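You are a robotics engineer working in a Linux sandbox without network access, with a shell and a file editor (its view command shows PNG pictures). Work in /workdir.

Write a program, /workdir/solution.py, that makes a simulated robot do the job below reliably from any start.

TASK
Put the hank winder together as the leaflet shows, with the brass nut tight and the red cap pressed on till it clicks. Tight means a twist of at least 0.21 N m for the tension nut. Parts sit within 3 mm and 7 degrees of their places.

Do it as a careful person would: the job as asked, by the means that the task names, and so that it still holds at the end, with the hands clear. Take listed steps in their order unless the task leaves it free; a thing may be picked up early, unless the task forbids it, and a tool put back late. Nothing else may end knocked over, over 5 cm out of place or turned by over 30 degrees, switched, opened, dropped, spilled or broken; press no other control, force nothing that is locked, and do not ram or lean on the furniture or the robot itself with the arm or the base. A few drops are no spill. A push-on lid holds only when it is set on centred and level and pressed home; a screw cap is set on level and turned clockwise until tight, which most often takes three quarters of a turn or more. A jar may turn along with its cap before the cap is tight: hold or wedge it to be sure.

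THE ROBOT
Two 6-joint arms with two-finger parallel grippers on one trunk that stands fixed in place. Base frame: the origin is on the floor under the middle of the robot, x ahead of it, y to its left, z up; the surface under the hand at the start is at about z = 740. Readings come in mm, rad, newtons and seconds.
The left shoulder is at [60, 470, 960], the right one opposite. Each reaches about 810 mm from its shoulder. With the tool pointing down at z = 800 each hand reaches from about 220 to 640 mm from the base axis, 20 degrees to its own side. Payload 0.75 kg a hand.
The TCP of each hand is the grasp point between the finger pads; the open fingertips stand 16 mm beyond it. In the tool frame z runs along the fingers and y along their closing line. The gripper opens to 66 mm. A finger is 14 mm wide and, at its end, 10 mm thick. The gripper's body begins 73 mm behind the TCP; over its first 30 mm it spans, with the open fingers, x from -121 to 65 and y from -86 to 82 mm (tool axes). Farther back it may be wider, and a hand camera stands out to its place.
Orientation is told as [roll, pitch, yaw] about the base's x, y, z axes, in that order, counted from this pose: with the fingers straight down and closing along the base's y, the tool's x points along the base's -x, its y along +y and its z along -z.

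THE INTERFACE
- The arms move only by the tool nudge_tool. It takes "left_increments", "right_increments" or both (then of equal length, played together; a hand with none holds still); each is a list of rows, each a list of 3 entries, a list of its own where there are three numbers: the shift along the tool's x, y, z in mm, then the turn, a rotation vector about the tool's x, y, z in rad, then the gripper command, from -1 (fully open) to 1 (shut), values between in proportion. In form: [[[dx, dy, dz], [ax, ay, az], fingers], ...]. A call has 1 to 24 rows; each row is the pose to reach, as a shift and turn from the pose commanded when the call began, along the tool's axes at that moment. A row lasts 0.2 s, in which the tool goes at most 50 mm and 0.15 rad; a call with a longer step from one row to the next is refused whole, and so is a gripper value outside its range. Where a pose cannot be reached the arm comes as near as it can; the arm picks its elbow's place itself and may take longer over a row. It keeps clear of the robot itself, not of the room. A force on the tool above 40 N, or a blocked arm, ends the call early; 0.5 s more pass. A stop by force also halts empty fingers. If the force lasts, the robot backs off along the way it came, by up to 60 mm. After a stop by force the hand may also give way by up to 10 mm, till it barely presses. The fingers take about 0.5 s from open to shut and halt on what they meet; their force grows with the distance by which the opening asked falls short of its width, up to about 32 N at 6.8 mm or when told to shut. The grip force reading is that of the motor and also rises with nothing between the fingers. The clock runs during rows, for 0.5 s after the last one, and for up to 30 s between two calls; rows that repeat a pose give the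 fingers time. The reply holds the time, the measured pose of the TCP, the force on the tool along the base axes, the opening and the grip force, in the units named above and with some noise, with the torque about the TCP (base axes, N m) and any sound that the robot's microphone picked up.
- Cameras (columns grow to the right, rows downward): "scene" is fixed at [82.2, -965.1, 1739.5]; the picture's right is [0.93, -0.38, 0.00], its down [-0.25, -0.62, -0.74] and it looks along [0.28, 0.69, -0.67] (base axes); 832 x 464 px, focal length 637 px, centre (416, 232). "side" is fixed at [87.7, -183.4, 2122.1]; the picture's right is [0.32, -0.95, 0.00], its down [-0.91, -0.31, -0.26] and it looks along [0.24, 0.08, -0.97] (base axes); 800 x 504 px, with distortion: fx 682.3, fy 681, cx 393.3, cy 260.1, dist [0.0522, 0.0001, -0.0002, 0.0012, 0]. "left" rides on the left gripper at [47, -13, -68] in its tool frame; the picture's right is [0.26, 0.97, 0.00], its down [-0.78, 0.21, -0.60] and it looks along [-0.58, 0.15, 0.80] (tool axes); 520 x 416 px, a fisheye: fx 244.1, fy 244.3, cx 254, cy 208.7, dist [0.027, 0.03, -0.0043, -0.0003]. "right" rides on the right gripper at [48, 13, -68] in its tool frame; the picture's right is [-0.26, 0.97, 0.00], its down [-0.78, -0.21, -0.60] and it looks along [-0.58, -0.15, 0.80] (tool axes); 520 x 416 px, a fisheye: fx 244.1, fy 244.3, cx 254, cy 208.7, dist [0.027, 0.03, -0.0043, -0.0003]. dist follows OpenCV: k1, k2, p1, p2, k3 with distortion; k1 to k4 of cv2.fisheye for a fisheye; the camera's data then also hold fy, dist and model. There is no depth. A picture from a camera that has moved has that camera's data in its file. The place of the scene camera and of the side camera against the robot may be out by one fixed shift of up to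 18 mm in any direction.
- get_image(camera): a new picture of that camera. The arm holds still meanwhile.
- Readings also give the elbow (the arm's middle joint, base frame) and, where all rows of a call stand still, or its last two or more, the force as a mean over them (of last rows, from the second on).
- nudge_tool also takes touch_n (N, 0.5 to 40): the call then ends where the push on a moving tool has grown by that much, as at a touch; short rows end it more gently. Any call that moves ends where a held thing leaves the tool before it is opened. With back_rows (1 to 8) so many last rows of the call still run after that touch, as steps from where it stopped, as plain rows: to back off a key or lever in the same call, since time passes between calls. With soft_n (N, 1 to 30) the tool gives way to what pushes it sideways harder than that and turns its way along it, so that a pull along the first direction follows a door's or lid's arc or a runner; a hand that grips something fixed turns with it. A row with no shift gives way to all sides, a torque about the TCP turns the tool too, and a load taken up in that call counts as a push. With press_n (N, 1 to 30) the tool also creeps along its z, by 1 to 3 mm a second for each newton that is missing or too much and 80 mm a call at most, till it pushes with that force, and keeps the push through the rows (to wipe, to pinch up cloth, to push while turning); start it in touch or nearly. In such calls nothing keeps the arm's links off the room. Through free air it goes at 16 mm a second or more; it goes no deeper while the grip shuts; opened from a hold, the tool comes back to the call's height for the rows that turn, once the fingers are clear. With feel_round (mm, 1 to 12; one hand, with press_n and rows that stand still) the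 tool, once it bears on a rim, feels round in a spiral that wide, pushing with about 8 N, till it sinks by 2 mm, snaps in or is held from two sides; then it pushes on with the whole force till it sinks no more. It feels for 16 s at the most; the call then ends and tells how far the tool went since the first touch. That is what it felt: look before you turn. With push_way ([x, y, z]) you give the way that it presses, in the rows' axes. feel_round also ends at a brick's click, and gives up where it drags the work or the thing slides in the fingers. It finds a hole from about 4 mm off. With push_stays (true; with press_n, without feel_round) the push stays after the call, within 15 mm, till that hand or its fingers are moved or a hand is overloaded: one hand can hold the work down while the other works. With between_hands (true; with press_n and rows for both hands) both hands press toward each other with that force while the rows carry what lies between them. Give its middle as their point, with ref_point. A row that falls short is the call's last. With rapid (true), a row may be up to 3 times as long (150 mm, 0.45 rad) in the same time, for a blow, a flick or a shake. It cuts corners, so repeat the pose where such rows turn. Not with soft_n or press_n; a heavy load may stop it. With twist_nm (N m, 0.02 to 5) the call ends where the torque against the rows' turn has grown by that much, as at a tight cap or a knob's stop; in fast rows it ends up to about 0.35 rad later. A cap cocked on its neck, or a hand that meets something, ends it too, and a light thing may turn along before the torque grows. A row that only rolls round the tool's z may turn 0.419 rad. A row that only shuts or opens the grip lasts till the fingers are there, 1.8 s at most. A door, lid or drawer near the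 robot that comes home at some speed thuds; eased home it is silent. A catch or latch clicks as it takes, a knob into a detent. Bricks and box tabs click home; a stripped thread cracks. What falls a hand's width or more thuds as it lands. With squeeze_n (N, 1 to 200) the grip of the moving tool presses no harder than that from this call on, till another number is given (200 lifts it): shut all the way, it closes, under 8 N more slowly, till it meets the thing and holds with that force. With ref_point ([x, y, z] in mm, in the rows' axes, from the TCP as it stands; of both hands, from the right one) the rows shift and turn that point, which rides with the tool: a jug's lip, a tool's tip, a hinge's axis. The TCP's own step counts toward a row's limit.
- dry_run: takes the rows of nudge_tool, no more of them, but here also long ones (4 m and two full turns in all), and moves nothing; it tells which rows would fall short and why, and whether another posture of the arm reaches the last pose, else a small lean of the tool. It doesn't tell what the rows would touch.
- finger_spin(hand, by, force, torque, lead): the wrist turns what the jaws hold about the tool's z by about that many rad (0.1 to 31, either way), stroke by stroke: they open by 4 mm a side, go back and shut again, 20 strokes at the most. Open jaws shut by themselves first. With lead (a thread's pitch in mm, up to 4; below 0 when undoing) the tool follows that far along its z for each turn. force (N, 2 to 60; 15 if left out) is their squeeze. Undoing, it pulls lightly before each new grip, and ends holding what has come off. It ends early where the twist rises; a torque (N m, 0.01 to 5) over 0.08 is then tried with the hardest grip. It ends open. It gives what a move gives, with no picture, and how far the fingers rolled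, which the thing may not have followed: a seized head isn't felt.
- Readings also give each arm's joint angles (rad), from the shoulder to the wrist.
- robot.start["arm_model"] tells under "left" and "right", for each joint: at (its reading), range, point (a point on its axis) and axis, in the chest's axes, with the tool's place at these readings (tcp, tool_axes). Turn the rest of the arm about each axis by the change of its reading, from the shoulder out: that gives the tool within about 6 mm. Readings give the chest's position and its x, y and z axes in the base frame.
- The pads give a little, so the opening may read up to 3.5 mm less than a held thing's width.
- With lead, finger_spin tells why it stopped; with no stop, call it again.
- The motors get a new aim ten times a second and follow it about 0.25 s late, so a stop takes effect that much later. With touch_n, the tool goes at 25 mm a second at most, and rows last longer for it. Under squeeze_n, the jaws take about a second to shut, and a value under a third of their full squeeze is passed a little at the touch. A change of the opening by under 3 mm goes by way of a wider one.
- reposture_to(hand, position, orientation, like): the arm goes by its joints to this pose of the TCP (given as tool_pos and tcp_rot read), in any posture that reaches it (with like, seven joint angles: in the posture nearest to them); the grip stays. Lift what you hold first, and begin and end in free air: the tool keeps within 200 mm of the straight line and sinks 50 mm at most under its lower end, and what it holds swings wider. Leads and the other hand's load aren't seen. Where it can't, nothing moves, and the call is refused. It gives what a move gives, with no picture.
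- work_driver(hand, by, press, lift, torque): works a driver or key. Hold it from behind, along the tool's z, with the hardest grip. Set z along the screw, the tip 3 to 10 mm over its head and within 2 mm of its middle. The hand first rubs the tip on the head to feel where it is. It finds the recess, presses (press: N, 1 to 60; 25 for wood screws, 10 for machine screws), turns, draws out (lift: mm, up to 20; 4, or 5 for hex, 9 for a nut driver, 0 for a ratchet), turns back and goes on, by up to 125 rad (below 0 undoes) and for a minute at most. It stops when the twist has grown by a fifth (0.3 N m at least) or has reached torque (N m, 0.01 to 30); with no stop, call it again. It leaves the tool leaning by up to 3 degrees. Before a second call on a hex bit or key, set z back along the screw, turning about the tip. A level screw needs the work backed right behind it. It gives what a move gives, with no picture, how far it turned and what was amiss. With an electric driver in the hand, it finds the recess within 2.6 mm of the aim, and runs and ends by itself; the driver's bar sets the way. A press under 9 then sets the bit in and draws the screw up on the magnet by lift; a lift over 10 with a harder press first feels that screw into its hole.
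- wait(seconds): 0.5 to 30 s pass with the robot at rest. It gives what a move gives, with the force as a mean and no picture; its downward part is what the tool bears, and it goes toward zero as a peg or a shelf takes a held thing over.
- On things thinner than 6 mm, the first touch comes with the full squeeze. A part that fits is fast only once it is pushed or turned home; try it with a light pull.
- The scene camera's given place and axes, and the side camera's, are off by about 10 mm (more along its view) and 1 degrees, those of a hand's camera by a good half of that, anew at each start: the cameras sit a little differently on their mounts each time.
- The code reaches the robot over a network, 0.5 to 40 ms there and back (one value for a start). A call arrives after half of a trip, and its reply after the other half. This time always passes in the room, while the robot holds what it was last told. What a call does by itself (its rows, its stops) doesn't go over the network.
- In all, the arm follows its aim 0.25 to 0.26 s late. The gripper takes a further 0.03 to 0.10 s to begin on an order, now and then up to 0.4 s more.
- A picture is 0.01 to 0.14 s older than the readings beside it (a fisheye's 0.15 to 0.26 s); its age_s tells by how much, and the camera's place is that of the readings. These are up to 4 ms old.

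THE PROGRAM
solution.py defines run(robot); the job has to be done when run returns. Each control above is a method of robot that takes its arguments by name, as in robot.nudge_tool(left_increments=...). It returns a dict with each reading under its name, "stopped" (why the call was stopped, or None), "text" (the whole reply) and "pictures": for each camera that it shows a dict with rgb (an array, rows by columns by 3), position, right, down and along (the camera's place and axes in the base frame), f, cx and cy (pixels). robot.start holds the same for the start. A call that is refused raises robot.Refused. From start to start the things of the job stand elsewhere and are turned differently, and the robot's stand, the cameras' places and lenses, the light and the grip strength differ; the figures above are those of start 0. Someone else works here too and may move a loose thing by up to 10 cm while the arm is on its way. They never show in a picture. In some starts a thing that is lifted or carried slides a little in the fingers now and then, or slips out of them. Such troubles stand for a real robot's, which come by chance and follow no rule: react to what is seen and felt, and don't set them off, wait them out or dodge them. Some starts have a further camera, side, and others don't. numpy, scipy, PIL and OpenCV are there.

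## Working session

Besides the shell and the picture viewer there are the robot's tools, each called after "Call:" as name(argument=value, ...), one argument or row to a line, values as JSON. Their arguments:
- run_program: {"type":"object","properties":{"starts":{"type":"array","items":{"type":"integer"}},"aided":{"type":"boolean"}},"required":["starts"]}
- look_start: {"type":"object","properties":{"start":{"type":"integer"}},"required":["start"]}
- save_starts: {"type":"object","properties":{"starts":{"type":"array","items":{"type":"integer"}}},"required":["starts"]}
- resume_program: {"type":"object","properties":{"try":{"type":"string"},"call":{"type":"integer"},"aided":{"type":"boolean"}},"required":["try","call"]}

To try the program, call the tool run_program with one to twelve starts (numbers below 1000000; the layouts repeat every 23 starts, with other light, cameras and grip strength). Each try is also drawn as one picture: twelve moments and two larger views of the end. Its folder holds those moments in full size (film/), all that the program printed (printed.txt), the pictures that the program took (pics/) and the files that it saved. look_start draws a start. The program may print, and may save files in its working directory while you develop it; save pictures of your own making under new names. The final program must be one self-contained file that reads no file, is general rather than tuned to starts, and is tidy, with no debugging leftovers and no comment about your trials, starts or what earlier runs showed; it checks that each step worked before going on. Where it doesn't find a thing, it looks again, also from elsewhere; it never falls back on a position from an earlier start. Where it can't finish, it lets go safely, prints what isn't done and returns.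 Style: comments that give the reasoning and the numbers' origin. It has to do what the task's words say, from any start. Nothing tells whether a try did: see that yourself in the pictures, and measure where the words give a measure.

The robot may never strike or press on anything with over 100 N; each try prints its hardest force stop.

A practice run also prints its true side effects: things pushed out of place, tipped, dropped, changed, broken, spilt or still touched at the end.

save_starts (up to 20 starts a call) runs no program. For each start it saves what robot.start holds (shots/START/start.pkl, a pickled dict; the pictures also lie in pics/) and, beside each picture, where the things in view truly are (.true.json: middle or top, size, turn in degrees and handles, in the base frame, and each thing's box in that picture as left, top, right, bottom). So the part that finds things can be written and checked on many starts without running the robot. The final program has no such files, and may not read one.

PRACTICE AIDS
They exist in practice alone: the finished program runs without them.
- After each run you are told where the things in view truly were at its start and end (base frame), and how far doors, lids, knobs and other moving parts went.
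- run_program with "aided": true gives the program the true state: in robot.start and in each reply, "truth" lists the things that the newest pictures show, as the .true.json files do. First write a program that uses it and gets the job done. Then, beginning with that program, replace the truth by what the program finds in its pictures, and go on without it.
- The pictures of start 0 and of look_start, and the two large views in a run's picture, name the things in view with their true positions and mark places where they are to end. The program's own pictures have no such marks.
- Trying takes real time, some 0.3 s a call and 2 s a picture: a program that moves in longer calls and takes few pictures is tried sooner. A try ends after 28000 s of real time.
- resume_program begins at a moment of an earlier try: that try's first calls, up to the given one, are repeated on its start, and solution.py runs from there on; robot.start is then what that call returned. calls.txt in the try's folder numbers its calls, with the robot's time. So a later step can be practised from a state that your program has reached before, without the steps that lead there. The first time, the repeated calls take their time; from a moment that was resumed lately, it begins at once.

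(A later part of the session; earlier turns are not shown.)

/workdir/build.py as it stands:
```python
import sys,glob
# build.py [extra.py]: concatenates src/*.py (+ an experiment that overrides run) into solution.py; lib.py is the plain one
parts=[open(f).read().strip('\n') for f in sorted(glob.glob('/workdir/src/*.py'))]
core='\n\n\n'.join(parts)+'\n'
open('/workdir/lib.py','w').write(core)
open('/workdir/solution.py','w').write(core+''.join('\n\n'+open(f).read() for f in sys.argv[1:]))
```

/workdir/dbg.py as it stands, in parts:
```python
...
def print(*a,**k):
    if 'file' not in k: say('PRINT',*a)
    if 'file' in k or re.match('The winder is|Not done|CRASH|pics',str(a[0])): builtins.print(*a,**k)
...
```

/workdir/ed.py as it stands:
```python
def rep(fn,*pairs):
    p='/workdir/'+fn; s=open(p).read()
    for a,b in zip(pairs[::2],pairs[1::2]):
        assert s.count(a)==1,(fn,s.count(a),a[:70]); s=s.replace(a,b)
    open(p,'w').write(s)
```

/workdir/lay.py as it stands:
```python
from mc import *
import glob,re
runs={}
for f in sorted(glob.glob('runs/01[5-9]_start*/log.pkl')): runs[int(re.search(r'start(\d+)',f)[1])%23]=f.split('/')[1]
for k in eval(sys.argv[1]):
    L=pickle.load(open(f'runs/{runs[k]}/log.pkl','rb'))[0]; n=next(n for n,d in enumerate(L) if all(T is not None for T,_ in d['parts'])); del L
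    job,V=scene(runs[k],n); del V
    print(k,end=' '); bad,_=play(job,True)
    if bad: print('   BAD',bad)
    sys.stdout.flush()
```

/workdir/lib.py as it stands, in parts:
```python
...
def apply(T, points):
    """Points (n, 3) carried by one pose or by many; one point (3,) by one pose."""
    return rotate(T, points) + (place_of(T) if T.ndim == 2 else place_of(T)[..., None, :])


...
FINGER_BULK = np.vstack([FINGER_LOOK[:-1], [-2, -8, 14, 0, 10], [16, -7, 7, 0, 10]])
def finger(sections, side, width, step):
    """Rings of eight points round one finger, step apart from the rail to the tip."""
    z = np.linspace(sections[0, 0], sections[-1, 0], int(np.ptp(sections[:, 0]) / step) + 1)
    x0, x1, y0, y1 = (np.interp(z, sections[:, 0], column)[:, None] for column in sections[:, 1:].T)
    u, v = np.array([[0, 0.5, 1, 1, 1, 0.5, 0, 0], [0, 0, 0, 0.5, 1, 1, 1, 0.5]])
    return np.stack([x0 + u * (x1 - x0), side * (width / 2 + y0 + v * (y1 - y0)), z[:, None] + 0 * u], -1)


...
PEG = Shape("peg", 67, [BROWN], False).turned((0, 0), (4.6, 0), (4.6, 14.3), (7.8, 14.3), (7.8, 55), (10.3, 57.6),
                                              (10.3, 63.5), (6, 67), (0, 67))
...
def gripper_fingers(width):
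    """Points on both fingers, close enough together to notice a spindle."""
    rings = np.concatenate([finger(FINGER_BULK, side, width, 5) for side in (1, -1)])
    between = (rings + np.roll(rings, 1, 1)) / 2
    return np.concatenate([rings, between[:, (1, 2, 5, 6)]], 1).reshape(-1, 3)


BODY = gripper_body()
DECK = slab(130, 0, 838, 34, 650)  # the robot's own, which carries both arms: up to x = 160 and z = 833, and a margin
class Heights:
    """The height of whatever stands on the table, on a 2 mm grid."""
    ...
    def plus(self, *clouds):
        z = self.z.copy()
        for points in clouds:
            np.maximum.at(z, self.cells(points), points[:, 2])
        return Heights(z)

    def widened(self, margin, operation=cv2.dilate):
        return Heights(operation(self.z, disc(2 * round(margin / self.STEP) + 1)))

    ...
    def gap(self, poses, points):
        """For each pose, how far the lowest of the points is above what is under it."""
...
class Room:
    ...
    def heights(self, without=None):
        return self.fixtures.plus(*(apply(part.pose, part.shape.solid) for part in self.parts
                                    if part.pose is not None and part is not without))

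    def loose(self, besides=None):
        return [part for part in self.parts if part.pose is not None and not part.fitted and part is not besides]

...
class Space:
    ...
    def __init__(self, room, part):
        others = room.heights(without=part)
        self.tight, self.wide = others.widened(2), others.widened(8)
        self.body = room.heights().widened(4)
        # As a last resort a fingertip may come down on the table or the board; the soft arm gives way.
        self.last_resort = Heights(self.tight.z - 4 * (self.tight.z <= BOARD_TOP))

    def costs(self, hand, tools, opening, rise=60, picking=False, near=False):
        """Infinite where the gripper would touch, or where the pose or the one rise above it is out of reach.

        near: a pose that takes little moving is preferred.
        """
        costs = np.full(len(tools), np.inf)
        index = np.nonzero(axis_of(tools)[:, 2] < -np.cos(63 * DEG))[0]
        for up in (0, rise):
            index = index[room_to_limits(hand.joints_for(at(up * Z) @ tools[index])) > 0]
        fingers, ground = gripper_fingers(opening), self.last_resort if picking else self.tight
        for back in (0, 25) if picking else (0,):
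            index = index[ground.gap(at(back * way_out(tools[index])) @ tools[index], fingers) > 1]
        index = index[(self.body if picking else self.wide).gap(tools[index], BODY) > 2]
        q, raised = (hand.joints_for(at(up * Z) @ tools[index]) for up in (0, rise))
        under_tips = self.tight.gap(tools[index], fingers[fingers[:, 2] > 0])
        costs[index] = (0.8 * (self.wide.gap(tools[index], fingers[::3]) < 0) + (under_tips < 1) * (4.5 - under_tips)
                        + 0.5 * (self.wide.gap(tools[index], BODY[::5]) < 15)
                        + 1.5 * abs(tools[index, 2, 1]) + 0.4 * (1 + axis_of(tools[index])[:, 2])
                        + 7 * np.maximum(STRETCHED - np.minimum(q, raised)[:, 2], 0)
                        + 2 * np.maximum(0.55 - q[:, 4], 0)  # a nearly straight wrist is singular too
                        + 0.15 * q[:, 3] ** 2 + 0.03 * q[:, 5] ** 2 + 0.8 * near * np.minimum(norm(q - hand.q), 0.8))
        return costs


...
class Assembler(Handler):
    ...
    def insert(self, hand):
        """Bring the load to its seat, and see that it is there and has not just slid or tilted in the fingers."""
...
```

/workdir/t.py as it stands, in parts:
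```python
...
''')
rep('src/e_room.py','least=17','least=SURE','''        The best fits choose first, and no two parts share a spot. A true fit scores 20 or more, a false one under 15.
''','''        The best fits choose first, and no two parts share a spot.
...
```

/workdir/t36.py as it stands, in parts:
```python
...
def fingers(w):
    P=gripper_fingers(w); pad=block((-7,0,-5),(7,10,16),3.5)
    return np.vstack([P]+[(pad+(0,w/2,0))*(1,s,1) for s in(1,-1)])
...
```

```bash
cd /workdir && cp -r src bak/src_024b && python - <<'E'
from ed import rep
rep('src/e_room.py',
'''    """Points on both fingers, close enough together to notice a spindle."""
    rings = np.concatenate([finger(FINGER_BULK, side, width, 5) for side in (1, -1)])
''','''    """Points on both fingers, close enough together to notice a spindle.

    They include the room that the fingers' broad roots sweep as they shut on a part that is 14 to 18 mm narrower.
    """
    rings = np.concatenate([finger(FINGER_BULK, side, width, 5) for side in (1, -1)]
                           + [finger(FINGER_BULK, side, max(width - 16, 0), 5)[:13:2] for side in (1, -1)])
''')
rep('src/f_plan.py',
'''        self.body = room.heights().widened(4)
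''','''        self.body = room.heights().widened(4)
        pegs = [apply(peg.pose, PEG.solid) for peg in room.loose(besides=part) if peg.shape is PEG]
        self.pegs = Heights().plus(*pegs).widened(8)  # a standing one topples at the lightest touch
''',
'''                        + 0.5 * (self.wide.gap(tools[index], BODY[::5]) < 15)
''','''                        + 0.5 * (self.wide.gap(tools[index], BODY[::5]) < 15)
                        + 1.5 * (self.pegs.gap(tools[index], fingers[::2]) < 0)
''')
E
python build.py; python - <<'E'
import sys; sys.path.insert(0,'/workdir')
from lib import *
r=finger(FINGER_BULK,1,20,5); print(r.shape, r[:13:2,0,2], len(gripper_fingers(40)))
E
(python lay.py "range(0,12)" > /tmp/lay_a1.txt 2>&1 & python lay.py "range(12,23)" > /tmp/lay_b1.txt 2>&1; wait); python - <<'E'
a=(open('/tmp/lay_a0.txt').read()+open('/tmp/lay_b0.txt').read()).split('\n'); b=(open('/tmp/lay_a1.txt').read()+open('/tmp/lay_b1.txt').read()).split('\n')
print(len(a),len(b))
print([l for l in b if 'BAD' in l])
b=[l for l in b if 'BAD' not in l]
for x,y in zip(a,b):
    for u,v in zip(x.split(' | '),y.split(' | ')):
        if u!=v: print(x.split()[0],u,'  ==>  ',v)
E
```

```text
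(18, 8, 3) [-73.         -62.52941176 -52.05882353 -41.58823529 -31.11764706
 -20.64705882 -10.17647059] 600
24 24
[]
3 bush:l-70(14.5)>363,0/16 r0(0.0)   ==>   bush:l-70(16.0)>363,0/16 r0(0.0)
4 g arm:PULLl[-19.   6.   0.](3.6,0s) r-40(5.5)>346,-208/0 r0(0.1)   ==>   g arm:PULLl[-19.   6.   0.](4.1,0s) r45(6.4)>410,7/0 r-10(0.5)
7 bush:r-5(0.1)   ==>   bush:r-5(0.2)
13 peg:l35(3.1)>338,11/0 r0(0.0)   ==>   peg:l-30(3.7)>410,-36/0 r0(0.0)
14 cone:l-15(4.0)>343,-69/0 r-5(0.7)   ==>   cone:l-15(4.1)>343,-69/0 r-5(0.7)
17 g arm:l-20(2.9)>303,-116/0 r0(0.1)   ==>   g arm:l-20(3.0)>303,-116/0 r0(0.1)
18 bush:l-15(2.2)>342,-45/0 r0(0.0)   ==>   bush:r-30(2.7)>414,-37/0 r0(0.0)
```

```bash
cd /workdir && python build.py dbg.py
```

```text
(no output)
```

Call:
run_program(
  starts=[73,82,87,86,80,67,92,68,70,72,83,79],
  aided=true,
)

```text
start 73: the program ran to its end; ended at 1316 s after 823 calls; force stops 0; side effects: none; picture: runs/025_start73/film.png
truly, at the start (base frame, mm): cork drag washer middle [375.0, -25.0, 755.0], turned -90.0 degrees; feed spool middle [569.0, 174.0, 769.0], turned 165.0 degrees; tension cone middle [490.0, 29.0, 757.0], turned -160.0 degrees; line guide middle [560.0, -30.0, 782.0], turned -90.0 degrees; arm bush middle [377.0, -105.0, 753.0], turned 17.0 degrees; winding arm middle [621.0, -74.0, 756.0], turned 176.0 degrees; hank peg middle [637.0, 115.0, 773.0], turned -70.0 degrees; hank peg middle [546.0, -126.0, 773.0], turned -165.0 degrees; tension nut middle [317.0, 285.0, 749.0], turned -24.0 degrees; spindle cap middle [519.0, 85.0, 758.0], turned 87.0 degrees; winder parts board middle [470.0, 95.0, 752.0], turned -90.0 degrees; winder base middle [460.0, -265.0, 787.0], turned -90.0 degrees
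truly, at the end (base frame, mm): cork drag washer middle [460.0, -150.0, 760.0], turned -127.0 degrees; feed spool middle [460.0, -150.0, 786.0], turned 39.0 degrees; tension cone middle [460.0, -151.0, 814.0], turned 25.0 degrees; line guide middle [460.0, -213.0, 787.0], turned -89.0 degrees; arm bush middle [459.0, -330.0, 768.0], turned 127.0 degrees; winding arm middle [460.0, -330.0, 790.0], turned 89.0 degrees; hank peg middle [459.0, -396.0, 816.0], turned -158.0 degrees; hank peg middle [461.0, -265.0, 816.0], turned 60.0 degrees; tension nut middle [460.0, -150.0, 831.0], turned -93.0 degrees; spindle cap middle [460.0, -330.0, 808.0], turned 20.0 degrees; yellow beaded hook middle [377.0, -558.0, 756.0], turned -82.0 degrees; blue beaded hook middle [462.0, -576.0, 756.0], turned -96.0 degrees; yellow rig braid middle [390.0, -663.0, 750.0]; winder base middle [460.0, -265.0, 787.0], turned -90.0 degrees; blue rig braid middle [470.0, -678.0, 750.0]; rig parts board middle [470.0, -675.0, 747.0], turned -90.0 degrees
The winder is put together.
pics 90 cpu 44 mem 294 fitted 10

start 82: the program ran to its end; ended at 1293 s after 799 calls; force stops 0; side effects: none; picture: runs/025_start82/film.png
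truly, at the start (base frame, mm): cork drag washer middle [471.0, 259.0, 755.0], turned -159.0 degrees; feed spool middle [583.0, 245.0, 769.0], turned 40.0 degrees; tension cone middle [367.0, 89.0, 757.0], turned -107.0 degrees; line guide middle [560.0, -30.0, 782.0], turned -90.0 degrees; arm bush middle [297.0, 188.0, 753.0], turned 90.0 degrees; winding arm middle [488.0, 88.0, 762.0], turned 72.0 degrees; hank peg middle [650.0, 172.0, 773.0], turned 176.0 degrees; hank peg middle [645.0, 121.0, 773.0], turned -131.0 degrees; tension nut middle [349.0, -40.0, 758.0], turned 91.0 degrees; spindle cap middle [367.0, 29.0, 758.0], turned 112.0 degrees; winder parts board middle [470.0, 95.0, 752.0], turned -90.0 degrees; winder base middle [460.0, -265.0, 787.0], turned -90.0 degrees
truly, at the end (base frame, mm): cork drag washer middle [460.0, -150.0, 760.0], turned 179.0 degrees; feed spool middle [460.0, -150.0, 786.0], turned -125.0 degrees; tension cone middle [460.0, -150.0, 814.0], turned 25.0 degrees; line guide middle [460.0, -213.0, 787.0], turned 90.0 degrees; arm bush middle [460.0, -330.0, 768.0], turned 157.0 degrees; winding arm middle [460.0, -330.0, 790.0], turned 89.0 degrees; hank peg middle [461.0, -265.0, 816.0], turned 112.0 degrees; hank peg middle [459.0, -395.0, 816.0], turned 141.0 degrees; tension nut middle [460.0, -150.0, 831.0], turned 39.0 degrees; spindle cap middle [460.0, -330.0, 808.0], turned 68.0 degrees; yellow beaded hook middle [377.0, -558.0, 756.0], turned -82.0 degrees; blue beaded hook middle [462.0, -576.0, 756.0], turned -96.0 degrees; yellow rig braid middle [390.0, -663.0, 750.0]; winder base middle [460.0, -265.0, 787.0], turned -90.0 degrees; blue rig braid middle [470.0, -678.0, 750.0]; rig parts board middle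 [470.0, -675.0, 747.0], turned -90.0 degrees
The winder is put together.
pics 90 cpu 44 mem 286 fitted 10

start 87: the program ran to its end; ended at 1306 s after 837 calls; force stops 0; side effects: none; picture: runs/025_start87/film.png
truly, at the start (base frame, mm): cork drag washer middle [395.0, 67.0, 755.0], turned -71.0 degrees; feed spool middle [337.0, 204.0, 769.0], turned 116.0 degrees; tension cone middle [378.0, -49.0, 757.0], turned 25.0 degrees; line guide middle [560.0, -30.0, 782.0], turned -90.0 degrees; arm bush middle [502.0, 29.0, 763.0], turned 80.0 degrees; winding arm middle [374.0, 288.0, 748.0], turned 1.0 degrees; hank peg middle [497.0, 67.0, 782.0], turned -2.0 degrees; hank peg middle [617.0, 206.0, 773.0], turned -16.0 degrees; tension nut middle [492.0, 250.0, 758.0], turned 99.0 degrees; spindle cap middle [602.0, 144.0, 758.0], turned 68.0 degrees; winder base middle [460.0, -265.0, 787.0], turned -90.0 degrees; winder parts board middle [470.0, 95.0, 752.0], turned -90.0 degrees
truly, at the end (base frame, mm): cork drag washer middle [460.0, -150.0, 760.0], turned -97.0 degrees; feed spool middle [460.0, -150.0, 786.0], turned -87.0 degrees; tension cone middle [460.0, -150.0, 814.0], turned 126.0 degrees; line guide middle [460.0, -213.0, 787.0], turned -90.0 degrees; arm bush middle [460.0, -330.0, 768.0], turned 76.0 degrees; winding arm middle [460.0, -330.0, 790.0], turned 89.0 degrees; hank peg middle [459.0, -395.0, 816.0], turned -77.0 degrees; hank peg middle [461.0, -265.0, 816.0], turned -76.0 degrees; tension nut middle [460.0, -150.0, 831.0], turned 12.0 degrees; spindle cap middle [460.0, -330.0, 808.0], turned -4.0 degrees; yellow beaded hook middle [377.0, -558.0, 756.0], turned -82.0 degrees; blue beaded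 hook middle [462.0, -576.0, 756.0], turned -96.0 degrees; yellow rig braid middle [390.0, -663.0, 750.0]; winder base middle [460.0, -265.0, 787.0], turned -90.0 degrees; blue rig braid middle [470.0, -678.0, 750.0]; rig parts board middle [470.0, -675.0, 747.0], turned -90.0 degrees
The winder is put together.
pics 88 cpu 46 mem 293 fitted 10

start 86: the program ran to its end; ended at 1317 s after 804 calls; force stops 0; side effects: none; picture: runs/025_start86/film.png
truly, at the start (base frame, mm): cork drag washer middle [517.0, -48.0, 746.0], turned -131.0 degrees; feed spool middle [530.0, 329.0, 766.0], turned -116.0 degrees; tension cone middle [474.0, 59.0, 757.0], turned 95.0 degrees; line guide middle [510.0, 20.0, 782.0], turned -90.0 degrees; arm bush middle [636.0, 252.0, 754.0], turned 146.0 degrees; winding arm middle [426.0, 275.0, 761.0], turned -98.0 degrees; hank peg middle [363.0, 266.0, 782.0], turned 5.0 degrees; hank peg middle [274.0, 159.0, 773.0], turned 55.0 degrees; tension nut middle [313.0, 306.0, 758.0], turned -162.0 degrees; spindle cap middle [379.0, 66.0, 758.0], turned -93.0 degrees; winder parts board middle [420.0, 145.0, 752.0], turned -90.0 degrees; winder base middle [410.0, -215.0, 787.0], turned -90.0 degrees
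truly, at the end (base frame, mm): cork drag washer middle [409.0, -100.0, 760.0], turned -172.0 degrees; feed spool middle [410.0, -100.0, 786.0], turned 135.0 degrees; tension cone middle [409.0, -100.0, 814.0], turned -174.0 degrees; line guide middle [410.0, -163.0, 787.0], turned -90.0 degrees; arm bush middle [409.0, -280.0, 768.0], turned 76.0 degrees; winding arm middle [410.0, -280.0, 790.0], turned -89.0 degrees; hank peg middle [411.0, -344.0, 816.0], turned -56.0 degrees; hank peg middle [409.0, -215.0, 816.0], turned 34.0 degrees; tension nut middle [410.0, -100.0, 831.0], turned 126.0 degrees; spindle cap middle [410.0, -280.0, 808.0], turned -90.0 degrees; yellow beaded hook middle [327.0, -508.0, 756.0], turned -82.0 degrees; blue beaded hook middle [412.0, -526.0, 756.0], turned -96.0 degrees; yellow rig braid middle [341.0, -613.0, 750.0]; blue rig braid middle [421.0, -628.0, 750.0]; rig parts board middle [420.0, -625.0, 747.0], turned -90.0 degrees; red beaded hook middle [509.0, -512.0, 756.0], turned -76.0 degrees
The winder is put together.
pics 90 cpu 45 mem 298 fitted 10

start 80: the program ran to its end; ended at 1120 s after 671 calls; force stops 0; side effects: none; picture: runs/025_start80/film.png
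truly, at the start (base frame, mm): cork drag washer middle [492.0, -115.0, 755.0], turned 152.0 degrees; feed spool middle [446.0, 137.0, 769.0], turned -131.0 degrees; tension cone middle [349.0, 93.0, 757.0], turned 103.0 degrees; line guide middle [560.0, -130.0, 782.0], turned -90.0 degrees; arm bush middle [339.0, 197.0, 754.0], turned -7.0 degrees; winding arm middle [483.0, -7.0, 765.0], turned -146.0 degrees; hank peg middle [552.0, -220.0, 773.0], turned 143.0 degrees; hank peg middle [616.0, 169.0, 773.0], turned 162.0 degrees; tension nut middle [319.0, -176.0, 751.0], turned -175.0 degrees; spindle cap middle [640.0, -153.0, 749.0], turned 53.0 degrees; winder base middle [460.0, -365.0, 787.0], turned -90.0 degrees; winder parts board middle [470.0, -5.0, 752.0], turned -90.0 degrees
truly, at the end (base frame, mm): cork drag washer middle [460.0, -249.0, 760.0], turned -165.0 degrees; feed spool middle [460.0, -250.0, 786.0], turned 92.0 degrees; tension cone middle [459.0, -250.0, 814.0], turned 41.0 degrees; line guide middle [460.0, -313.0, 787.0], turned -89.0 degrees; arm bush middle [460.0, -430.0, 768.0], turned -79.0 degrees; winding arm middle [460.0, -430.0, 790.0], turned -91.0 degrees; hank peg middle [460.0, -364.0, 816.0], turned 172.0 degrees; hank peg middle [459.0, -495.0, 816.0], turned 79.0 degrees; tension nut middle [460.0, -250.0, 831.0], turned 163.0 degrees; spindle cap middle [460.0, -430.0, 808.0], turned 175.0 degrees; yellow beaded hook middle [377.0, -658.0, 756.0], turned -82.0 degrees; winder base middle [460.0, -365.0, 787.0], turned -90.0 degrees; blue beaded hook middle [462.0, -676.0, 756.0], turned -96.0 degrees; yellow rig braid middle [390.0, -763.0, 750.0]; red beaded hook middle [559.0, -662.0, 756.0], turned -76.0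 degrees
The winder is put together.
pics 76 cpu 35 mem 295 fitted 10

start 67: the program ran to its end; ended at 1405 s after 820 calls; force stops 0; side effects: none; picture: runs/025_start67/film.png
truly, at the start (base frame, mm): cork drag washer middle [399.0, -28.0, 755.0], turned -90.0 degrees; feed spool middle [359.0, 280.0, 766.0], turned -62.0 degrees; tension cone middle [433.0, 271.0, 755.0], turned 172.0 degrees; line guide middle [560.0, -30.0, 782.0], turned -90.0 degrees; arm bush middle [396.0, 68.0, 763.0], turned -173.0 degrees; winding arm middle [637.0, 51.0, 748.0], turned -96.0 degrees; hank peg middle [381.0, -73.0, 782.0], turned -175.0 degrees; hank peg middle [379.0, -117.0, 773.0], turned 92.0 degrees; tension nut middle [321.0, 169.0, 753.0], turned -91.0 degrees; spindle cap middle [307.0, -158.0, 749.0], turned 32.0 degrees; winder parts board middle [470.0, 95.0, 752.0], turned -90.0 degrees; winder base middle [460.0, -265.0, 787.0], turned -90.0 degrees
truly, at the end (base frame, mm): cork drag washer middle [460.0, -150.0, 760.0], turned -97.0 degrees; feed spool middle [459.0, -150.0, 786.0], turned -72.0 degrees; tension cone middle [460.0, -150.0, 814.0], turned -157.0 degrees; line guide middle [460.0, -213.0, 787.0], turned 90.0 degrees; arm bush middle [459.0, -330.0, 768.0], turned -171.0 degrees; winding arm middle [460.0, -330.0, 790.0], turned 91.0 degrees; hank peg middle [460.0, -395.0, 816.0], turned 140.0 degrees; hank peg middle [459.0, -264.0, 816.0], turned 68.0 degrees; tension nut middle [460.0, -150.0, 831.0], turned -141.0 degrees; spindle cap middle [460.0, -330.0, 808.0], turned -5.0 degrees; yellow beaded hook middle [377.0, -558.0, 756.0], turned -82.0 degrees; blue beaded hook middle [462.0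, -576.0, 756.0], turned -96.0 degrees; yellow rig braid middle [390.0, -663.0, 750.0]; winder base middle [460.0, -265.0, 787.0], turned -90.0 degrees; blue rig braid middle [470.0, -678.0, 750.0]; rig parts board middle [470.0, -675.0, 747.0], turned -90.0 degrees
The winder is put together.
pics 92 cpu 53 mem 291 fitted 10

start 92: the program ran to its end; ended at 1255 s after 773 calls; force stops 0; side effects: none; picture: runs/025_start92/film.png
truly, at the start (base frame, mm): cork drag washer middle [405.0, 86.0, 755.0], turned 110.0 degrees; feed spool middle [649.0, -45.0, 760.0], turned -63.0 degrees; tension cone middle [308.0, -43.0, 748.0], turned 107.0 degrees; line guide middle [560.0, -130.0, 782.0], turned -90.0 degrees; arm bush middle [451.0, 192.0, 754.0], turned -41.0 degrees; winding arm middle [580.0, 98.0, 760.0], turned 11.0 degrees; hank peg middle [310.0, 182.0, 773.0], turned -110.0 degrees; hank peg middle [574.0, -226.0, 773.0], turned 65.0 degrees; tension nut middle [511.0, 20.0, 758.0], turned 85.0 degrees; spindle cap middle [299.0, 77.0, 749.0], turned -137.0 degrees; winder parts board middle [470.0, -5.0, 752.0], turned -90.0 degrees; winder base middle [460.0, -365.0, 787.0], turned -90.0 degrees
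truly, at the end (base frame, mm): cork drag washer middle [459.0, -250.0, 760.0], turned 51.0 degrees; feed spool middle [460.0, -250.0, 786.0], turned 89.0 degrees; tension cone middle [459.0, -250.0, 814.0], turned -108.0 degrees; line guide middle [460.0, -313.0, 787.0], turned -90.0 degrees; arm bush middle [460.0, -430.0, 768.0], turned -114.0 degrees; winding arm middle [460.0, -430.0, 790.0], turned -90.0 degrees; hank peg middle [460.0, -494.0, 816.0], turned 165.0 degrees; hank peg middle [459.0, -365.0, 816.0], turned 45.0 degrees; tension nut middle [460.0, -250.0, 831.0], turned 15.0 degrees; spindle cap middle [460.0, -430.0, 808.0], turned -150.0 degrees; yellow beaded hook middle [377.0, -658.0, 756.0], turned -82.0 degrees; winder base middle [460.0, -365.0, 787.0], turned -90.0 degrees; blue beaded hook middle [462.0, -676.0, 756.0], turned -96.0 degrees; yellow rig braid middle [390.0, -763.0, 750.0]; red beaded hook middle [559.0, -662.0, 756.0], turned -76.0 degrees
The winder is put together.
pics 84 cpu 42 mem 286 fitted 10

start 68: the program ran to its end; ended at 1366 s after 829 calls; force stops 0; side effects: none; picture: runs/025_start68/film.png
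truly, at the start (base frame, mm): cork drag washer middle [320.0, -76.0, 752.0], turned 1.0 degrees; feed spool middle [601.0, 228.0, 766.0], turned -165.0 degrees; tension cone middle [390.0, 191.0, 757.0], turned -20.0 degrees; line guide middle [560.0, -80.0, 782.0], turned -90.0 degrees; arm bush middle [307.0, 185.0, 753.0], turned 80.0 degrees; winding arm middle [460.0, 85.0, 765.0], turned -90.0 degrees; hank peg middle [644.0, 108.0, 749.0], turned -80.0 degrees; hank peg middle [638.0, -29.0, 773.0], turned -46.0 degrees; tension nut middle [433.0, -33.0, 758.0], turned 33.0 degrees; spindle cap middle [618.0, -161.0, 749.0], turned 31.0 degrees; winder parts board middle [470.0, 45.0, 752.0], turned -90.0 degrees; winder base middle [460.0, -315.0, 787.0], turned -90.0 degrees
truly, at the end (base frame, mm): cork drag washer middle [459.0, -200.0, 760.0], turned -55.0 degrees; feed spool middle [460.0, -200.0, 786.0], turned -43.0 degrees; tension cone middle [460.0, -200.0, 814.0], turned -139.0 degrees; line guide middle [460.0, -263.0, 787.0], turned 90.0 degrees; arm bush middle [460.0, -380.0, 768.0], turned -45.0 degrees; winding arm middle [460.0, -380.0, 790.0], turned -91.0 degrees; hank peg middle [459.0, -444.0, 816.0], turned -1.0 degrees; hank peg middle [461.0, -315.0, 816.0], turned -136.0 degrees; tension nut middle [460.0, -200.0, 831.0], turned -13.0 degrees; spindle cap middle [460.0, -380.0, 808.0], turned -14.0 degrees; yellow beaded hook middle [377.0, -608.0, 756.0], turned -82.0 degrees; blue beaded hook middle [462.0, -626.0, 756.0], turned -96.0 degrees; winder base middle [460.0, -315.0, 787.0], turned -90.0 degrees; yellow rig braid middle [390.0, -713.0, 750.0]; red beaded hook middle [559.0, -612.0, 756.0], turned -76.0 degrees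; blue rig braid middle [470.0, -728.0, 750.0]
The winder is put together.
pics 93 cpu 48 mem 294 fitted 10

start 70: the program ran to its end; ended at 1460 s after 916 calls; force stops 0; side effects: none; picture: runs/025_start70/film.png
truly, at the start (base frame, mm): cork drag washer middle [361.0, -80.0, 753.0], turned -160.0 degrees; feed spool middle [623.0, 67.0, 766.0], turned -97.0 degrees; tension cone middle [639.0, 195.0, 748.0], turned -98.0 degrees; line guide middle [560.0, -30.0, 782.0], turned -90.0 degrees; arm bush middle [302.0, 236.0, 753.0], turned -85.0 degrees; winding arm middle [460.0, 135.0, 765.0], turned -90.0 degrees; hank peg middle [535.0, 277.0, 773.0], turned 41.0 degrees; hank peg middle [577.0, -112.0, 773.0], turned -103.0 degrees; tension nut middle [345.0, 183.0, 758.0], turned -153.0 degrees; spindle cap middle [532.0, 42.0, 758.0], turned -47.0 degrees; winder parts board middle [470.0, 95.0, 752.0], turned -90.0 degrees; winder base middle [460.0, -265.0, 787.0], turned -90.0 degrees
truly, at the end (base frame, mm): cork drag washer middle [460.0, -150.0, 760.0], turned 136.0 degrees; feed spool middle [460.0, -150.0, 786.0], turned 102.0 degrees; tension cone middle [459.0, -150.0, 814.0], turned -50.0 degrees; line guide middle [460.0, -213.0, 787.0], turned -91.0 degrees; arm bush middle [460.0, -330.0, 768.0], turned -103.0 degrees; winding arm middle [460.0, -330.0, 790.0], turned -90.0 degrees; hank peg middle [460.0, -265.0, 816.0], turned -16.0 degrees; hank peg middle [459.0, -396.0, 816.0], turned 135.0 degrees; tension nut middle [460.0, -150.0, 831.0], turned 143.0 degrees; spindle cap middle [460.0, -330.0, 808.0], turned -130.0 degrees; yellow beaded hook middle [377.0, -558.0, 756.0], turned -82.0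 degrees; blue beaded hook middle [462.0, -576.0, 756.0], turned -96.0 degrees; yellow rig braid middle [390.0, -663.0, 750.0]; winder base middle [460.0, -265.0, 787.0], turned -90.0 degrees; blue rig braid middle [470.0, -678.0, 750.0]; rig parts board middle [470.0, -675.0, 747.0], turned -90.0 degrees
The winder is put together.
pics 98 cpu 54 mem 327 fitted 10

start 72: the program ran to its end; ended at 1407 s after 847 calls; force stops 0; side effects: none; picture: runs/025_start72/film.png
truly, at the start (base frame, mm): cork drag washer middle [310.0, -3.0, 746.0], turned -175.0 degrees; feed spool middle [470.0, 101.0, 769.0], turned 119.0 degrees; tension cone middle [614.0, 55.0, 757.0], turned -54.0 degrees; line guide middle [566.0, 23.0, 782.0], turned -90.0 degrees; arm bush middle [306.0, 162.0, 753.0], turned 88.0 degrees; winding arm middle [453.0, 243.0, 764.0], turned -105.0 degrees; hank peg middle [300.0, 121.0, 773.0], turned -96.0 degrees; hank peg middle [609.0, -52.0, 773.0], turned 92.0 degrees; tension nut middle [522.0, 179.0, 758.0], turned 119.0 degrees; spindle cap middle [345.0, 67.0, 758.0], turned 73.0 degrees; winder parts board middle [476.0, 148.0, 752.0], turned -90.0 degrees; yellow lead weight middle [396.0, -697.0, 757.0], turned -104.0 degrees; yellow rig braid middle [390.0, -613.0, 750.0]; blue lead weight middle [470.0, -722.0, 757.0], turned -80.0 degrees; blue rig braid middle [470.0, -628.0, 750.0]; rig parts board middle [470.0, -625.0, 747.0], turned -90.0 degrees
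truly, at the end (base frame, mm): cork drag washer middle [459.0, -99.0, 760.0], turned 161.0 degrees; feed spool middle [460.0, -100.0, 786.0], turned 127.0 degrees; tension cone middle [460.0, -99.0, 814.0], turned -135.0 degrees; line guide middle [459.0, -162.0, 787.0], turned -90.0 degrees; arm bush middle [459.0, -280.0, 768.0], turned -161.0 degrees; winding arm middle [460.0, -280.0, 790.0], turned 91.0 degrees; hank peg middle [461.0, -345.0, 816.0], turned -134.0 degrees; hank peg middle [458.0, -215.0, 816.0], turned -14.0 degrees; tension nut middle [460.0, -100.0, 831.0], turned 11.0 degrees; spindle cap middle [460.0, -280.0, 808.0], turned 29.0 degrees; yellow beaded hook middle [377.0, -508.0, 756.0], turned -82.0 degrees; yellow rig braid middle [390.0, -613.0, 750.0]; blue beaded hook middle [462.0, -526.0, 756.0], turned -96.0 degrees; yellow lead weight middle [396.0, -697.0, 757.0], turned -104.0 degrees; blue rig braid middle [470.0, -628.0, 750.0]; rig parts board middle [470.0, -625.0, 747.0], turned -90.0 degrees
The winder is put together.
pics 90 cpu 43 mem 294 fitted 10

start 83: the program ran to its end; ended at 1480 s after 910 calls; force stops 0; side effects: none; picture: runs/025_start83/film.png
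truly, at the start (base frame, mm): cork drag washer middle [470.0, 165.0, 755.0], turned -33.0 degrees; feed spool middle [338.0, 352.0, 769.0], turned -98.0 degrees; tension cone middle [607.0, 146.0, 757.0], turned -96.0 degrees; line guide middle [560.0, 70.0, 782.0], turned -90.0 degrees; arm bush middle [303.0, 241.0, 754.0], turned -131.0 degrees; winding arm middle [551.0, 313.0, 764.0], turned -20.0 degrees; hank peg middle [373.0, 234.0, 782.0], turned -60.0 degrees; hank peg middle [625.0, 214.0, 773.0], turned 25.0 degrees; tension nut middle [322.0, 3.0, 749.0], turned -32.0 degrees; spindle cap middle [291.0, 143.0, 749.0], turned -103.0 degrees; winder base middle [460.0, -165.0, 787.0], turned -90.0 degrees; winder parts board middle [470.0, 195.0, 752.0], turned -90.0 degrees
truly, at the end (base frame, mm): cork drag washer middle [459.0, -50.0, 760.0], turned -91.0 degrees; feed spool middle [460.0, -50.0, 786.0], turned -102.0 degrees; tension cone middle [459.0, -50.0, 814.0], turned -24.0 degrees; line guide middle [459.0, -113.0, 787.0], turned -89.0 degrees; arm bush middle [460.0, -230.0, 768.0], turned 163.0 degrees; winding arm middle [460.0, -230.0, 790.0], turned -90.0 degrees; hank peg middle [460.0, -295.0, 817.0], turned -122.0 degrees; hank peg middle [460.0, -165.0, 816.0], turned -14.0 degrees; tension nut middle [459.0, -50.0, 831.0], turned -79.0 degrees; spindle cap middle [460.0, -230.0, 808.0], turned 94.0 degrees; yellow beaded hook middle [377.0, -458.0, 756.0], turned -82.0 degrees; yellow rig braid middle [391.0, -563.0, 750.0]; blue beaded hook middle [462.0, -475.0, 756.0], turned -96.0 degrees; yellow lead weight middle [396.0, -647.0, 757.0], turned -104.0 degrees; blue rig braid middle [471.0, -578.0, 750.0]; rig parts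 board middle [470.0, -575.0, 747.0], turned -90.0 degrees
The winder is put together.
pics 94 cpu 54 mem 296 fitted 10

start 79: the program ran to its end; ended at 1194 s after 754 calls; force stops 0; side effects: none; picture: runs/025_start79/film.png
truly, at the start (base frame, mm): cork drag washer middle [368.0, 143.0, 755.0], turned -90.0 degrees; feed spool middle [554.0, 113.0, 768.0], turned 104.0 degrees; tension cone middle [504.0, 20.0, 757.0], turned -20.0 degrees; line guide middle [492.0, -92.0, 782.0], turned -91.0 degrees; arm bush middle [388.0, 65.0, 763.0], turned 154.0 degrees; winding arm middle [555.0, -139.0, 754.0], turned -83.0 degrees; hank peg middle [453.0, 42.0, 782.0], turned -35.0 degrees; hank peg middle [306.0, -32.0, 782.0], turned -142.0 degrees; tension nut middle [361.0, 7.0, 758.0], turned 141.0 degrees; spindle cap middle [565.0, 238.0, 749.0], turned -117.0 degrees; winder parts board middle [405.0, 35.0, 752.0], turned -91.0 degrees; winder base middle [410.0, -315.0, 787.0], turned -90.0 degrees; winder leaflet middle [730.0, -43.0, 873.0], turned -81.0 degrees
truly, at the end (base frame, mm): cork drag washer middle [409.0, -200.0, 760.0], turned 159.0 degrees; feed spool middle [410.0, -200.0, 786.0], turned -101.0 degrees; tension cone middle [409.0, -200.0, 814.0], turned 50.0 degrees; line guide middle [409.0, -263.0, 787.0], turned -90.0 degrees; arm bush middle [409.0, -380.0, 768.0], turned 61.0 degrees; winding arm middle [410.0, -380.0, 790.0], turned 91.0 degrees; hank peg middle [412.0, -445.0, 816.0], turned -107.0 degrees; hank peg middle [409.0, -315.0, 816.0], turned 180.0 degrees; tension nut middle [410.0, -200.0, 831.0], turned 69.0 degrees; spindle cap middle [410.0, -380.0, 808.0], turned 179.0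 degrees; yellow beaded hook middle [327.0, -608.0, 756.0], turned -82.0 degrees; blue beaded hook middle [412.0, -626.0, 756.0], turned -96.0 degrees; winder base middle [410.0, -315.0, 787.0], turned -90.0 degrees; yellow rig braid middle [340.0, -713.0, 750.0]; red beaded hook middle [509.0, -612.0, 756.0], turned -76.0 degrees; blue rig braid middle [420.0, -728.0, 750.0]
The winder is put together.
pics 85 cpu 39 mem 298 fitted 10
```

```bash
cd /workdir; cp -r src bak/src_025; grep -E 'PRINT|DRAG|UNSEEN|NOT SEEN|DOUBT|NONE|FINGERTIPS|heard: (pop|thud)' runs/025_*/say.txt | grep -v 'put together' | grep -v 'PRINT pics' | cut -c1-200; grep -h screw runs/025_*/say.txt | cut -c1-200; grep -c STRAIGHTENED runs/025_*/say.txt
```

```text
runs/025_start67/say.txt:165 342 PRINT The spool: it is not between the fingers.
runs/025_start67/say.txt:589 1032 DRAG True
runs/025_start67/say.txt:614 1087 DRAG True
runs/025_start70/say.txt:803 1305 ! r heard: pop
runs/025_start70/say.txt:817 1320 ! r heard: pop
runs/025_start70/say.txt:842 1348 ! r heard: pop
runs/025_start70/say.txt:883 1405 FINGERTIPS True
runs/025_start72/say.txt:296 531 PRINT The nut: not where it was: nut.
runs/025_start79/say.txt:334 559 PRINT The nut: it is not between the fingers.
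runs/025_start82/say.txt:188 358 PRINT The spool: not where it was: spool.
445 798 screw True [5, 5, 8, 8, 10, 10, 8, 8, 4, 4, 3, 3, 4, 4, 'T', 35, 38, 35, 35, 36, 34, 32, 28, 26, 29, 24, 22, 7, 3, 14, 25, 40, 44, 47, 49, '=0.41 w 30.7 30.2']
387 652 screw True [2, 2, 3, 3, -1, -1, -3, -3, 9, 9, 11, 11, 12, 12, 'T', 19, 19, 31, 24, 33, 25, 21, 23, 17, 17, 15, 18, 16, 27, 29, 33, 29, 31, 26, 32, 38, 25, 36, 33, 28, 34, 34, 33, 36, 29, '=0.3
410 708 screw True [9, 9, 12, 12, 7, 7, 3, 3, 5, 5, 8, 8, 2, 2, 'T', 23, 28, 32, 29, 31, 30, 31, 33, 30, 35, 33, 32, 28, 27, 23, 22, 25, 23, 19, 15, 12, 17, 16, 19, 31, 38, 36, 41, 40, 37, '=0.38 w 30
464 799 screw True [7, 7, 6, 6, 1, 1, 10, 10, 3, 3, 5, 5, 3, 3, 'T', 5, 9, 4, 3, 7, 7, 12, 9, 5, 6, '=0.08 w 29.7 29.7', 5, 5, 11, 11, 'T', 26, 37, 39, 34, 31, 41, 36, 36, 32, 29, 23, 29, 8, 24, 8, 19
403 689 screw True [3, 3, -2, -2, -1, -1, 12, 12, 15, 15, 3, 3, 0, 0, 'T', 20, 24, 26, 14, 10, 24, 30, 30, 27, 33, 37, 28, 34, 32, 36, 30, 28, 32, 31, 31, 29, 34, 35, 25, 35, 37, 41, 30, 30, 36, '=0.3
444 747 screw True [-2, -2, 1, 1, 10, 10, 13, 13, 10, 10, 16, 16, 11, 11, 25, 'T', 25, 24, 28, 20, 22, 16, 18, 20, 36, 34, 44, 50, 37, '=0.40 w 30.9 30.0']
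324 593 screw True [3, 3, 3, 3, 5, 5, 10, 10, 0, 0, 0, 0, 5, 5, 24, 'T', 30, 33, 27, 30, 32, 35, 40, 39, 43, 45, '=0.40 w 30.2 30.2']
386 652 screw True [-3, -3, -1, -1, 14, 14, 8, 8, 8, 8, 4, 4, 15, 15, 'T', 20, 28, 31, 31, 32, 31, 30, 33, 29, 29, 33, 28, 34, 33, 40, 43, 39, 42, '=0.39 w 29.9 30.0']
457 770 screw True [3, 3, 7, 7, 1, 1, 3, 3, 2, 2, 1, 1, 6, 6, 9, 9, 5, 5, 5, 5, 3, 3, 20, 'T', 21, 35, 29, 27, 34, 35, 33, 38, 36, 32, 37, 34, 36, 39, 38, 33, 36, 39, 38, 35, 40, 36, 40, 37, 42, '=0.3
396 688 screw True [-1, -1, 7, 7, -1, -1, -5, -5, 12, 12, 4, 4, 5, 5, 14, 14, 'T', 35, 44, 41, 44, 49, '=0.43 w 30.5 30.5']
405 657 screw True [1, 1, 0, 0, 8, 8, 12, 12, 6, 6, 14, 14, 9, 9, 'T', 14, 18, 18, 21, 23, 21, 23, 26, 23, 23, 25, 24, 23, 23, 36, 42, 33, 36, 32, 26, 31, 23, 32, 24, 12, 24, 14, 24, 27, 35, '=0.25 w 
408 712 screw True [12, 12, 4, 4, 10, 10, 13, 13, 5, 5, 15, 15, 12, 12, 'T', 24, 29, 29, 29, 29, 30, 32, 34, 32, 35, 36, 35, 38, 37, 30, 34, 39, 42, 42, 42, '=0.40 w 30.9 30.9']
runs/025_start67/say.txt:0
runs/025_start68/say.txt:1
runs/025_start70/say.txt:1
runs/025_start72/say.txt:0
runs/025_start73/say.txt:0
runs/025_start79/say.txt:1
runs/025_start80/say.txt:0
runs/025_start82/say.txt:0
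runs/025_start83/say.txt:0
runs/025_start86/say.txt:0
runs/025_start87/say.txt:0
runs/025_start92/say.txt:1
```

```bash
cd /workdir && for f in runs/025_*/say.txt; do echo $f $(grep -E ' arm -?[0-9]|STRAIGHT' $f | awk '{ if ($3=="arm") printf "%s ", $4; else printf "S " }'); done; ls runs/025_start79
```

```text
runs/025_start67/say.txt S 0.2 0.1 0.3 0.5 0.6 0.8 0.8 0.8
runs/025_start68/say.txt S -0.2 -0.1 -1.2 -1.2 -2.4 -2.3 -2.3 -2.3 -1.1 S -0.8 -0.8 -0.8
runs/025_start70/say.txt S -0.1 -0.2 -2.3 -2.2 -2.3 1.3 2.2 2.4 4.6 5.8 5.7 5.7 5.7 -0.3 S -0.3 -0.3 -0.3
runs/025_start72/say.txt S 0.1 -0.0 -1.0 -0.8 1.3 1.2 1.1 1.1
runs/025_start73/say.txt S 0.1 -0.0 0.8 0.9 -0.8 -0.4 -0.4 -0.4
runs/025_start79/say.txt S -0.1 -0.0 1.7 1.8 2.0 2.0 2.0 2.0 1.2 S 1.3 1.3 1.3
runs/025_start80/say.txt S -0.4 -0.4 -0.5 -0.3 -0.5 -0.6 -0.5 -0.5
runs/025_start82/say.txt S 0.2 0.2 -1.6 -1.4 -1.0 -0.9 -0.9 -0.9
runs/025_start83/say.txt S 0.1 0.1 1.1 1.2 -0.5 -0.4 -0.4 -0.4
runs/025_start86/say.txt S 0.1 0.1 0.3 0.4 0.8 1.1 1.0 1.0
runs/025_start87/say.txt S -0.2 -0.2 0.0 0.1 -1.0 -1.2 -1.2 -1.3
runs/025_start92/say.txt S 0.1 0.1 -0.7 -0.7 -3.2 -3.1 -3.1 -3.1 0.5 S 0.5 0.5 0.5
calls.txt
film
film.png
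log.pkl
pics
printed.txt
say.txt
solution.py
trace.txt
```

```bash
cd /workdir && grep -H screw runs/025_*/say.txt | sed -E 's/^runs.025_//' | python -c "
import sys,re
for l in sys.stdin: print(l.split('/')[0], re.findall(r\"'=[^']*'\",l))
"; grep screw runs/025_start87/say.txt; sed -n '/MOVE.*red cap/,$p' runs/025_start70/say.txt | cut -c1-170 | tail -90
```

```text
start67 ["'=0.41 w 30.7 30.2'"]
start68 ["'=0.33 w 31.0 30.0'"]
start70 ["'=0.38 w 30.9 30.1'"]
start72 ["'=0.08 w 29.7 29.7'", "'=0.41 w 30.7 30.2'"]
start73 ["'=0.35 w 30.7 29.8'"]
start79 ["'=0.40 w 30.9 30.0'"]
start80 ["'=0.40 w 30.2 30.2'"]
start82 ["'=0.39 w 29.9 30.0'"]
start83 ["'=0.39 w 30.4 30.4'"]
start86 ["'=0.43 w 30.5 30.5'"]
start87 ["'=0.25 w 30.6 29.9'", "'=0.38 w 30.3 30.2'"]
start92 ["'=0.40 w 30.9 30.9'"]
405 657 screw True [1, 1, 0, 0, 8, 8, 12, 12, 6, 6, 14, 14, 9, 9, 'T', 14, 18, 18, 21, 23, 21, 23, 26, 23, 23, 25, 24, 23, 23, 36, 42, 33, 36, 32, 26, 31, 23, 32, 24, 12, 24, 14, 24, 27, 35, '=0.25 w 30.6 29.9', 'T', 14, 11, 19, 27, 29, 31, 36, 33, 39, 31, 41, 35, 40, 31, 37, 47, '=0.38 w 30.3 30.2']
637 1063 MOVE 71 red cap [532.4  39.9 758.7] tilt 0 l lean -20 z 10 cost 2.8 relay tilt 0
644 1072  miss [ 1.3 -0.8  1.3]
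646 1075 took w 20.8
650 1084  inhand 72 [ 2.1 -0.4  1.5] tilt -0.5 
656 1090   lower set_down 2.5 from [-0.2 -0.3  9.5] to [ 0.8 -1.1 -0.8] F 6
667 1110 MOVE 74 red cap [408.1 -35.2 761.2] tilt 1 r lean -0 z 8 cost 0.0 final
673 1118  miss [0.5 0.3 1.2]
675 1121 took w 21.0
678 1128  inhand 75 [ 0.3 -0.   2. ] tilt 0.1 
690 1140   lower enter 2.5 from [-0.6 -0.2 12.7] to [ 1.1 -0.1 -0.2] F 7
690 1140  enter True calls 12 fr [0.6 1.  0.6 1.7 1.1 1.7]
692 1141   lower insert 3 from [0.  0.  3.4] to [0.3 0.  3.1] F 14
693 1142 ! r heard: snap
694 1143  press 2 True [-0.6  0.1  1.9]
699 1150 SEEN red cap 76 
703 1159 MOVE 77 peg [535.4 275.4 773.6] tilt 0 l lean -0 z 23 cost 2.0 relay tilt 0
712 1173  miss [0.6 1.2 0.1]
714 1176 took w 19.6
718 1184  inhand 78 [-1.4 -0.2 -0.4] tilt -0.8 
724 1191   lower set_down 2.5 from [ 0.4  0.7 12.1] to [ 0.5 -0.1  2.3] F 9
733 1209 MOVE 80 peg [343.    8.  782.6] tilt 0 r lean -0 z 23 cost 0.0 final
743 1223  miss [0.2 0.1 1.2]
745 1226 took w 19.6
749 1234  inhand 81 [-0.4 -0.1 -0.3] tilt 0.3 
749 1234  arm -0.2 [ 0.2 -1.   0.1]
761 1246   lower enter 2.5 from [-0.9  1.1 12.7] to [1.8 0.1 1.4] F 3
761 1246  enter True calls 12 fr [0.6 1.  0.8 1.4 1.1 1.5]
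764 1249   lower insert 3 from [0.  0.  6.4] to [ 0.5 -1.3  1.5] F 4
766 1250  inhand 82 [-0.1  0.1 -0. ] tilt 0.2 err [ 2.3 -0.8  1.4]
766 1250  held 82 [ 2.3 -0.8  1.4] 
771 1257  arm -2.3 [ 0.1 -1.   0.1]
771 1257 SEEN peg 83 
774 1261 MOVE 84 peg [ 577.  -113.6  773.6] tilt 0 r lean -15 z 23 cost 1.0 final
782 1273  miss [ 0.6 -1.  -0.4]
784 1276 took w 14.6
788 1284  inhand 85 [ 4.8 -0.5  5.6] tilt 15.9 
788 1284  arm -2.2 [-0.1 -0.9  0.1]
792 1294  inhand 86 [-0.8  0.4  0.6] tilt 0.1 
792 1294  arm -2.3 [-0.2 -0.7  0.1]
803 1305 ! r heard: pop
803 1305   lower enter 2.5 from [ 0.1  0.4 13.7] to [3.3 0.2 6.5] F 8
803 1305  enter False calls 11 fr [0.6 1.1 0.7 1.8 1.  1.7]
804 1307 ! r heard: snap
807 1310  inhand 87 [-0.2 -0.4  0.1] tilt 0.1 
807 1310  arm 1.3 [ 0.2 -0.2 -0. ]
817 1320 ! r heard: pop
817 1320   lower enter 2.5 from [ 0.1  0.3 13.8] to [ 1.8 -0.1  6.6] F 9
817 1320  enter False calls 10 fr [0.6 1.  0.7 1.8 1.  1.3]
818 1322 ! r heard: snap
821 1325  inhand 88 [ 0.1 -0.1 -0.1] tilt 0.2 
821 1325  arm 2.2 [ 0.3 -0.3 -0. ]
830 1334   lower enter 2.5 from [ 0.2 -0.1 13.5] to [0.8 0.2 8.1] F 7
830 1334  enter False calls 9 fr [0.5 1.  0.8 1.7 1.  1.1]
834 1339  inhand 89 [0.4 0.1 0. ] tilt -0.4 
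834 1339  arm 2.4 [ 0.4 -0.3 -0. ]
842 1348 ! r heard: pop
844 1350   lower enter 2.5 from [-0.2  0.2 13.4] to [ 1.4 -1.4  5. ] F 14
844 1350  enter False calls 10 fr [0.7 1.  0.7 1.2 1.  0.8]
848 1355  inhand 90 [-0.2  0.2 -0.1] tilt -0.1 
848 1355  arm 4.6 [ 0.2 -0.2 -0. ]
859 1367   lower enter 2.5 from [ 0.1 -0.3 14.5] to [0.6 0.  1.2] F 5
859 1367  enter True calls 11 fr [0.7 1.  0.6 1.2 1.  1.1]
862 1370   lower insert 3 from [0.  0.  6.2] to [0.9 0.3 0.9] F 5
864 1371  inhand 91 [ 0.  -0.4 -0. ] tilt 0.4 err [ 1.3 -0.9  0.7]
864 1371  held 91 [ 1.3 -0.9  0.7] 
869 1380  arm 5.8 [ 0.3 -0.3 -0. ]
869 1380 SEEN peg 92 
877 1397   lower press_with_fingertips 3 from [0.3 0.5 8.2] to [-0.7  0.1  0.5] F 5
880 1400 ! r heard: snap
881 1401  press 4 True [-0.1  0.3  0.2]
883 1405 FINGERTIPS True
890 1416  arm 5.7 [ 0.5 -0.5  0.1]
890 1416 SEEN line guide 93 
890 1416 SEEN red cap 93 
890 1416  arm 5.7 [ 0.6 -0.5  0.1]
890 1416 SEEN peg 93 
890 1416  arm 5.7 [ 0.7 -0.5  0.2]
890 1416 SEEN peg 93 
896 1427  miss [-1.3 -0.8 -1.8]
907 1441  arm -0.3 [0.  0.2 0. ]
907 1441 STRAIGHTENED
914 1451  arm -0.3 [0.1 0.4 0.1]
914 1451 SEEN line guide 96 
914 1451 SEEN red cap 96 
914 1451  arm -0.3 [0.1 0.4 0.1]
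914 1451 SEEN peg 96 
914 1451  arm -0.3 [0.2 0.4 0.1]
914 1451 SEEN peg 96 
914 1451 PRINT The winder is put together.
916 1460 PRINT pics 98 cpu 54 mem 327 fitted 10
```

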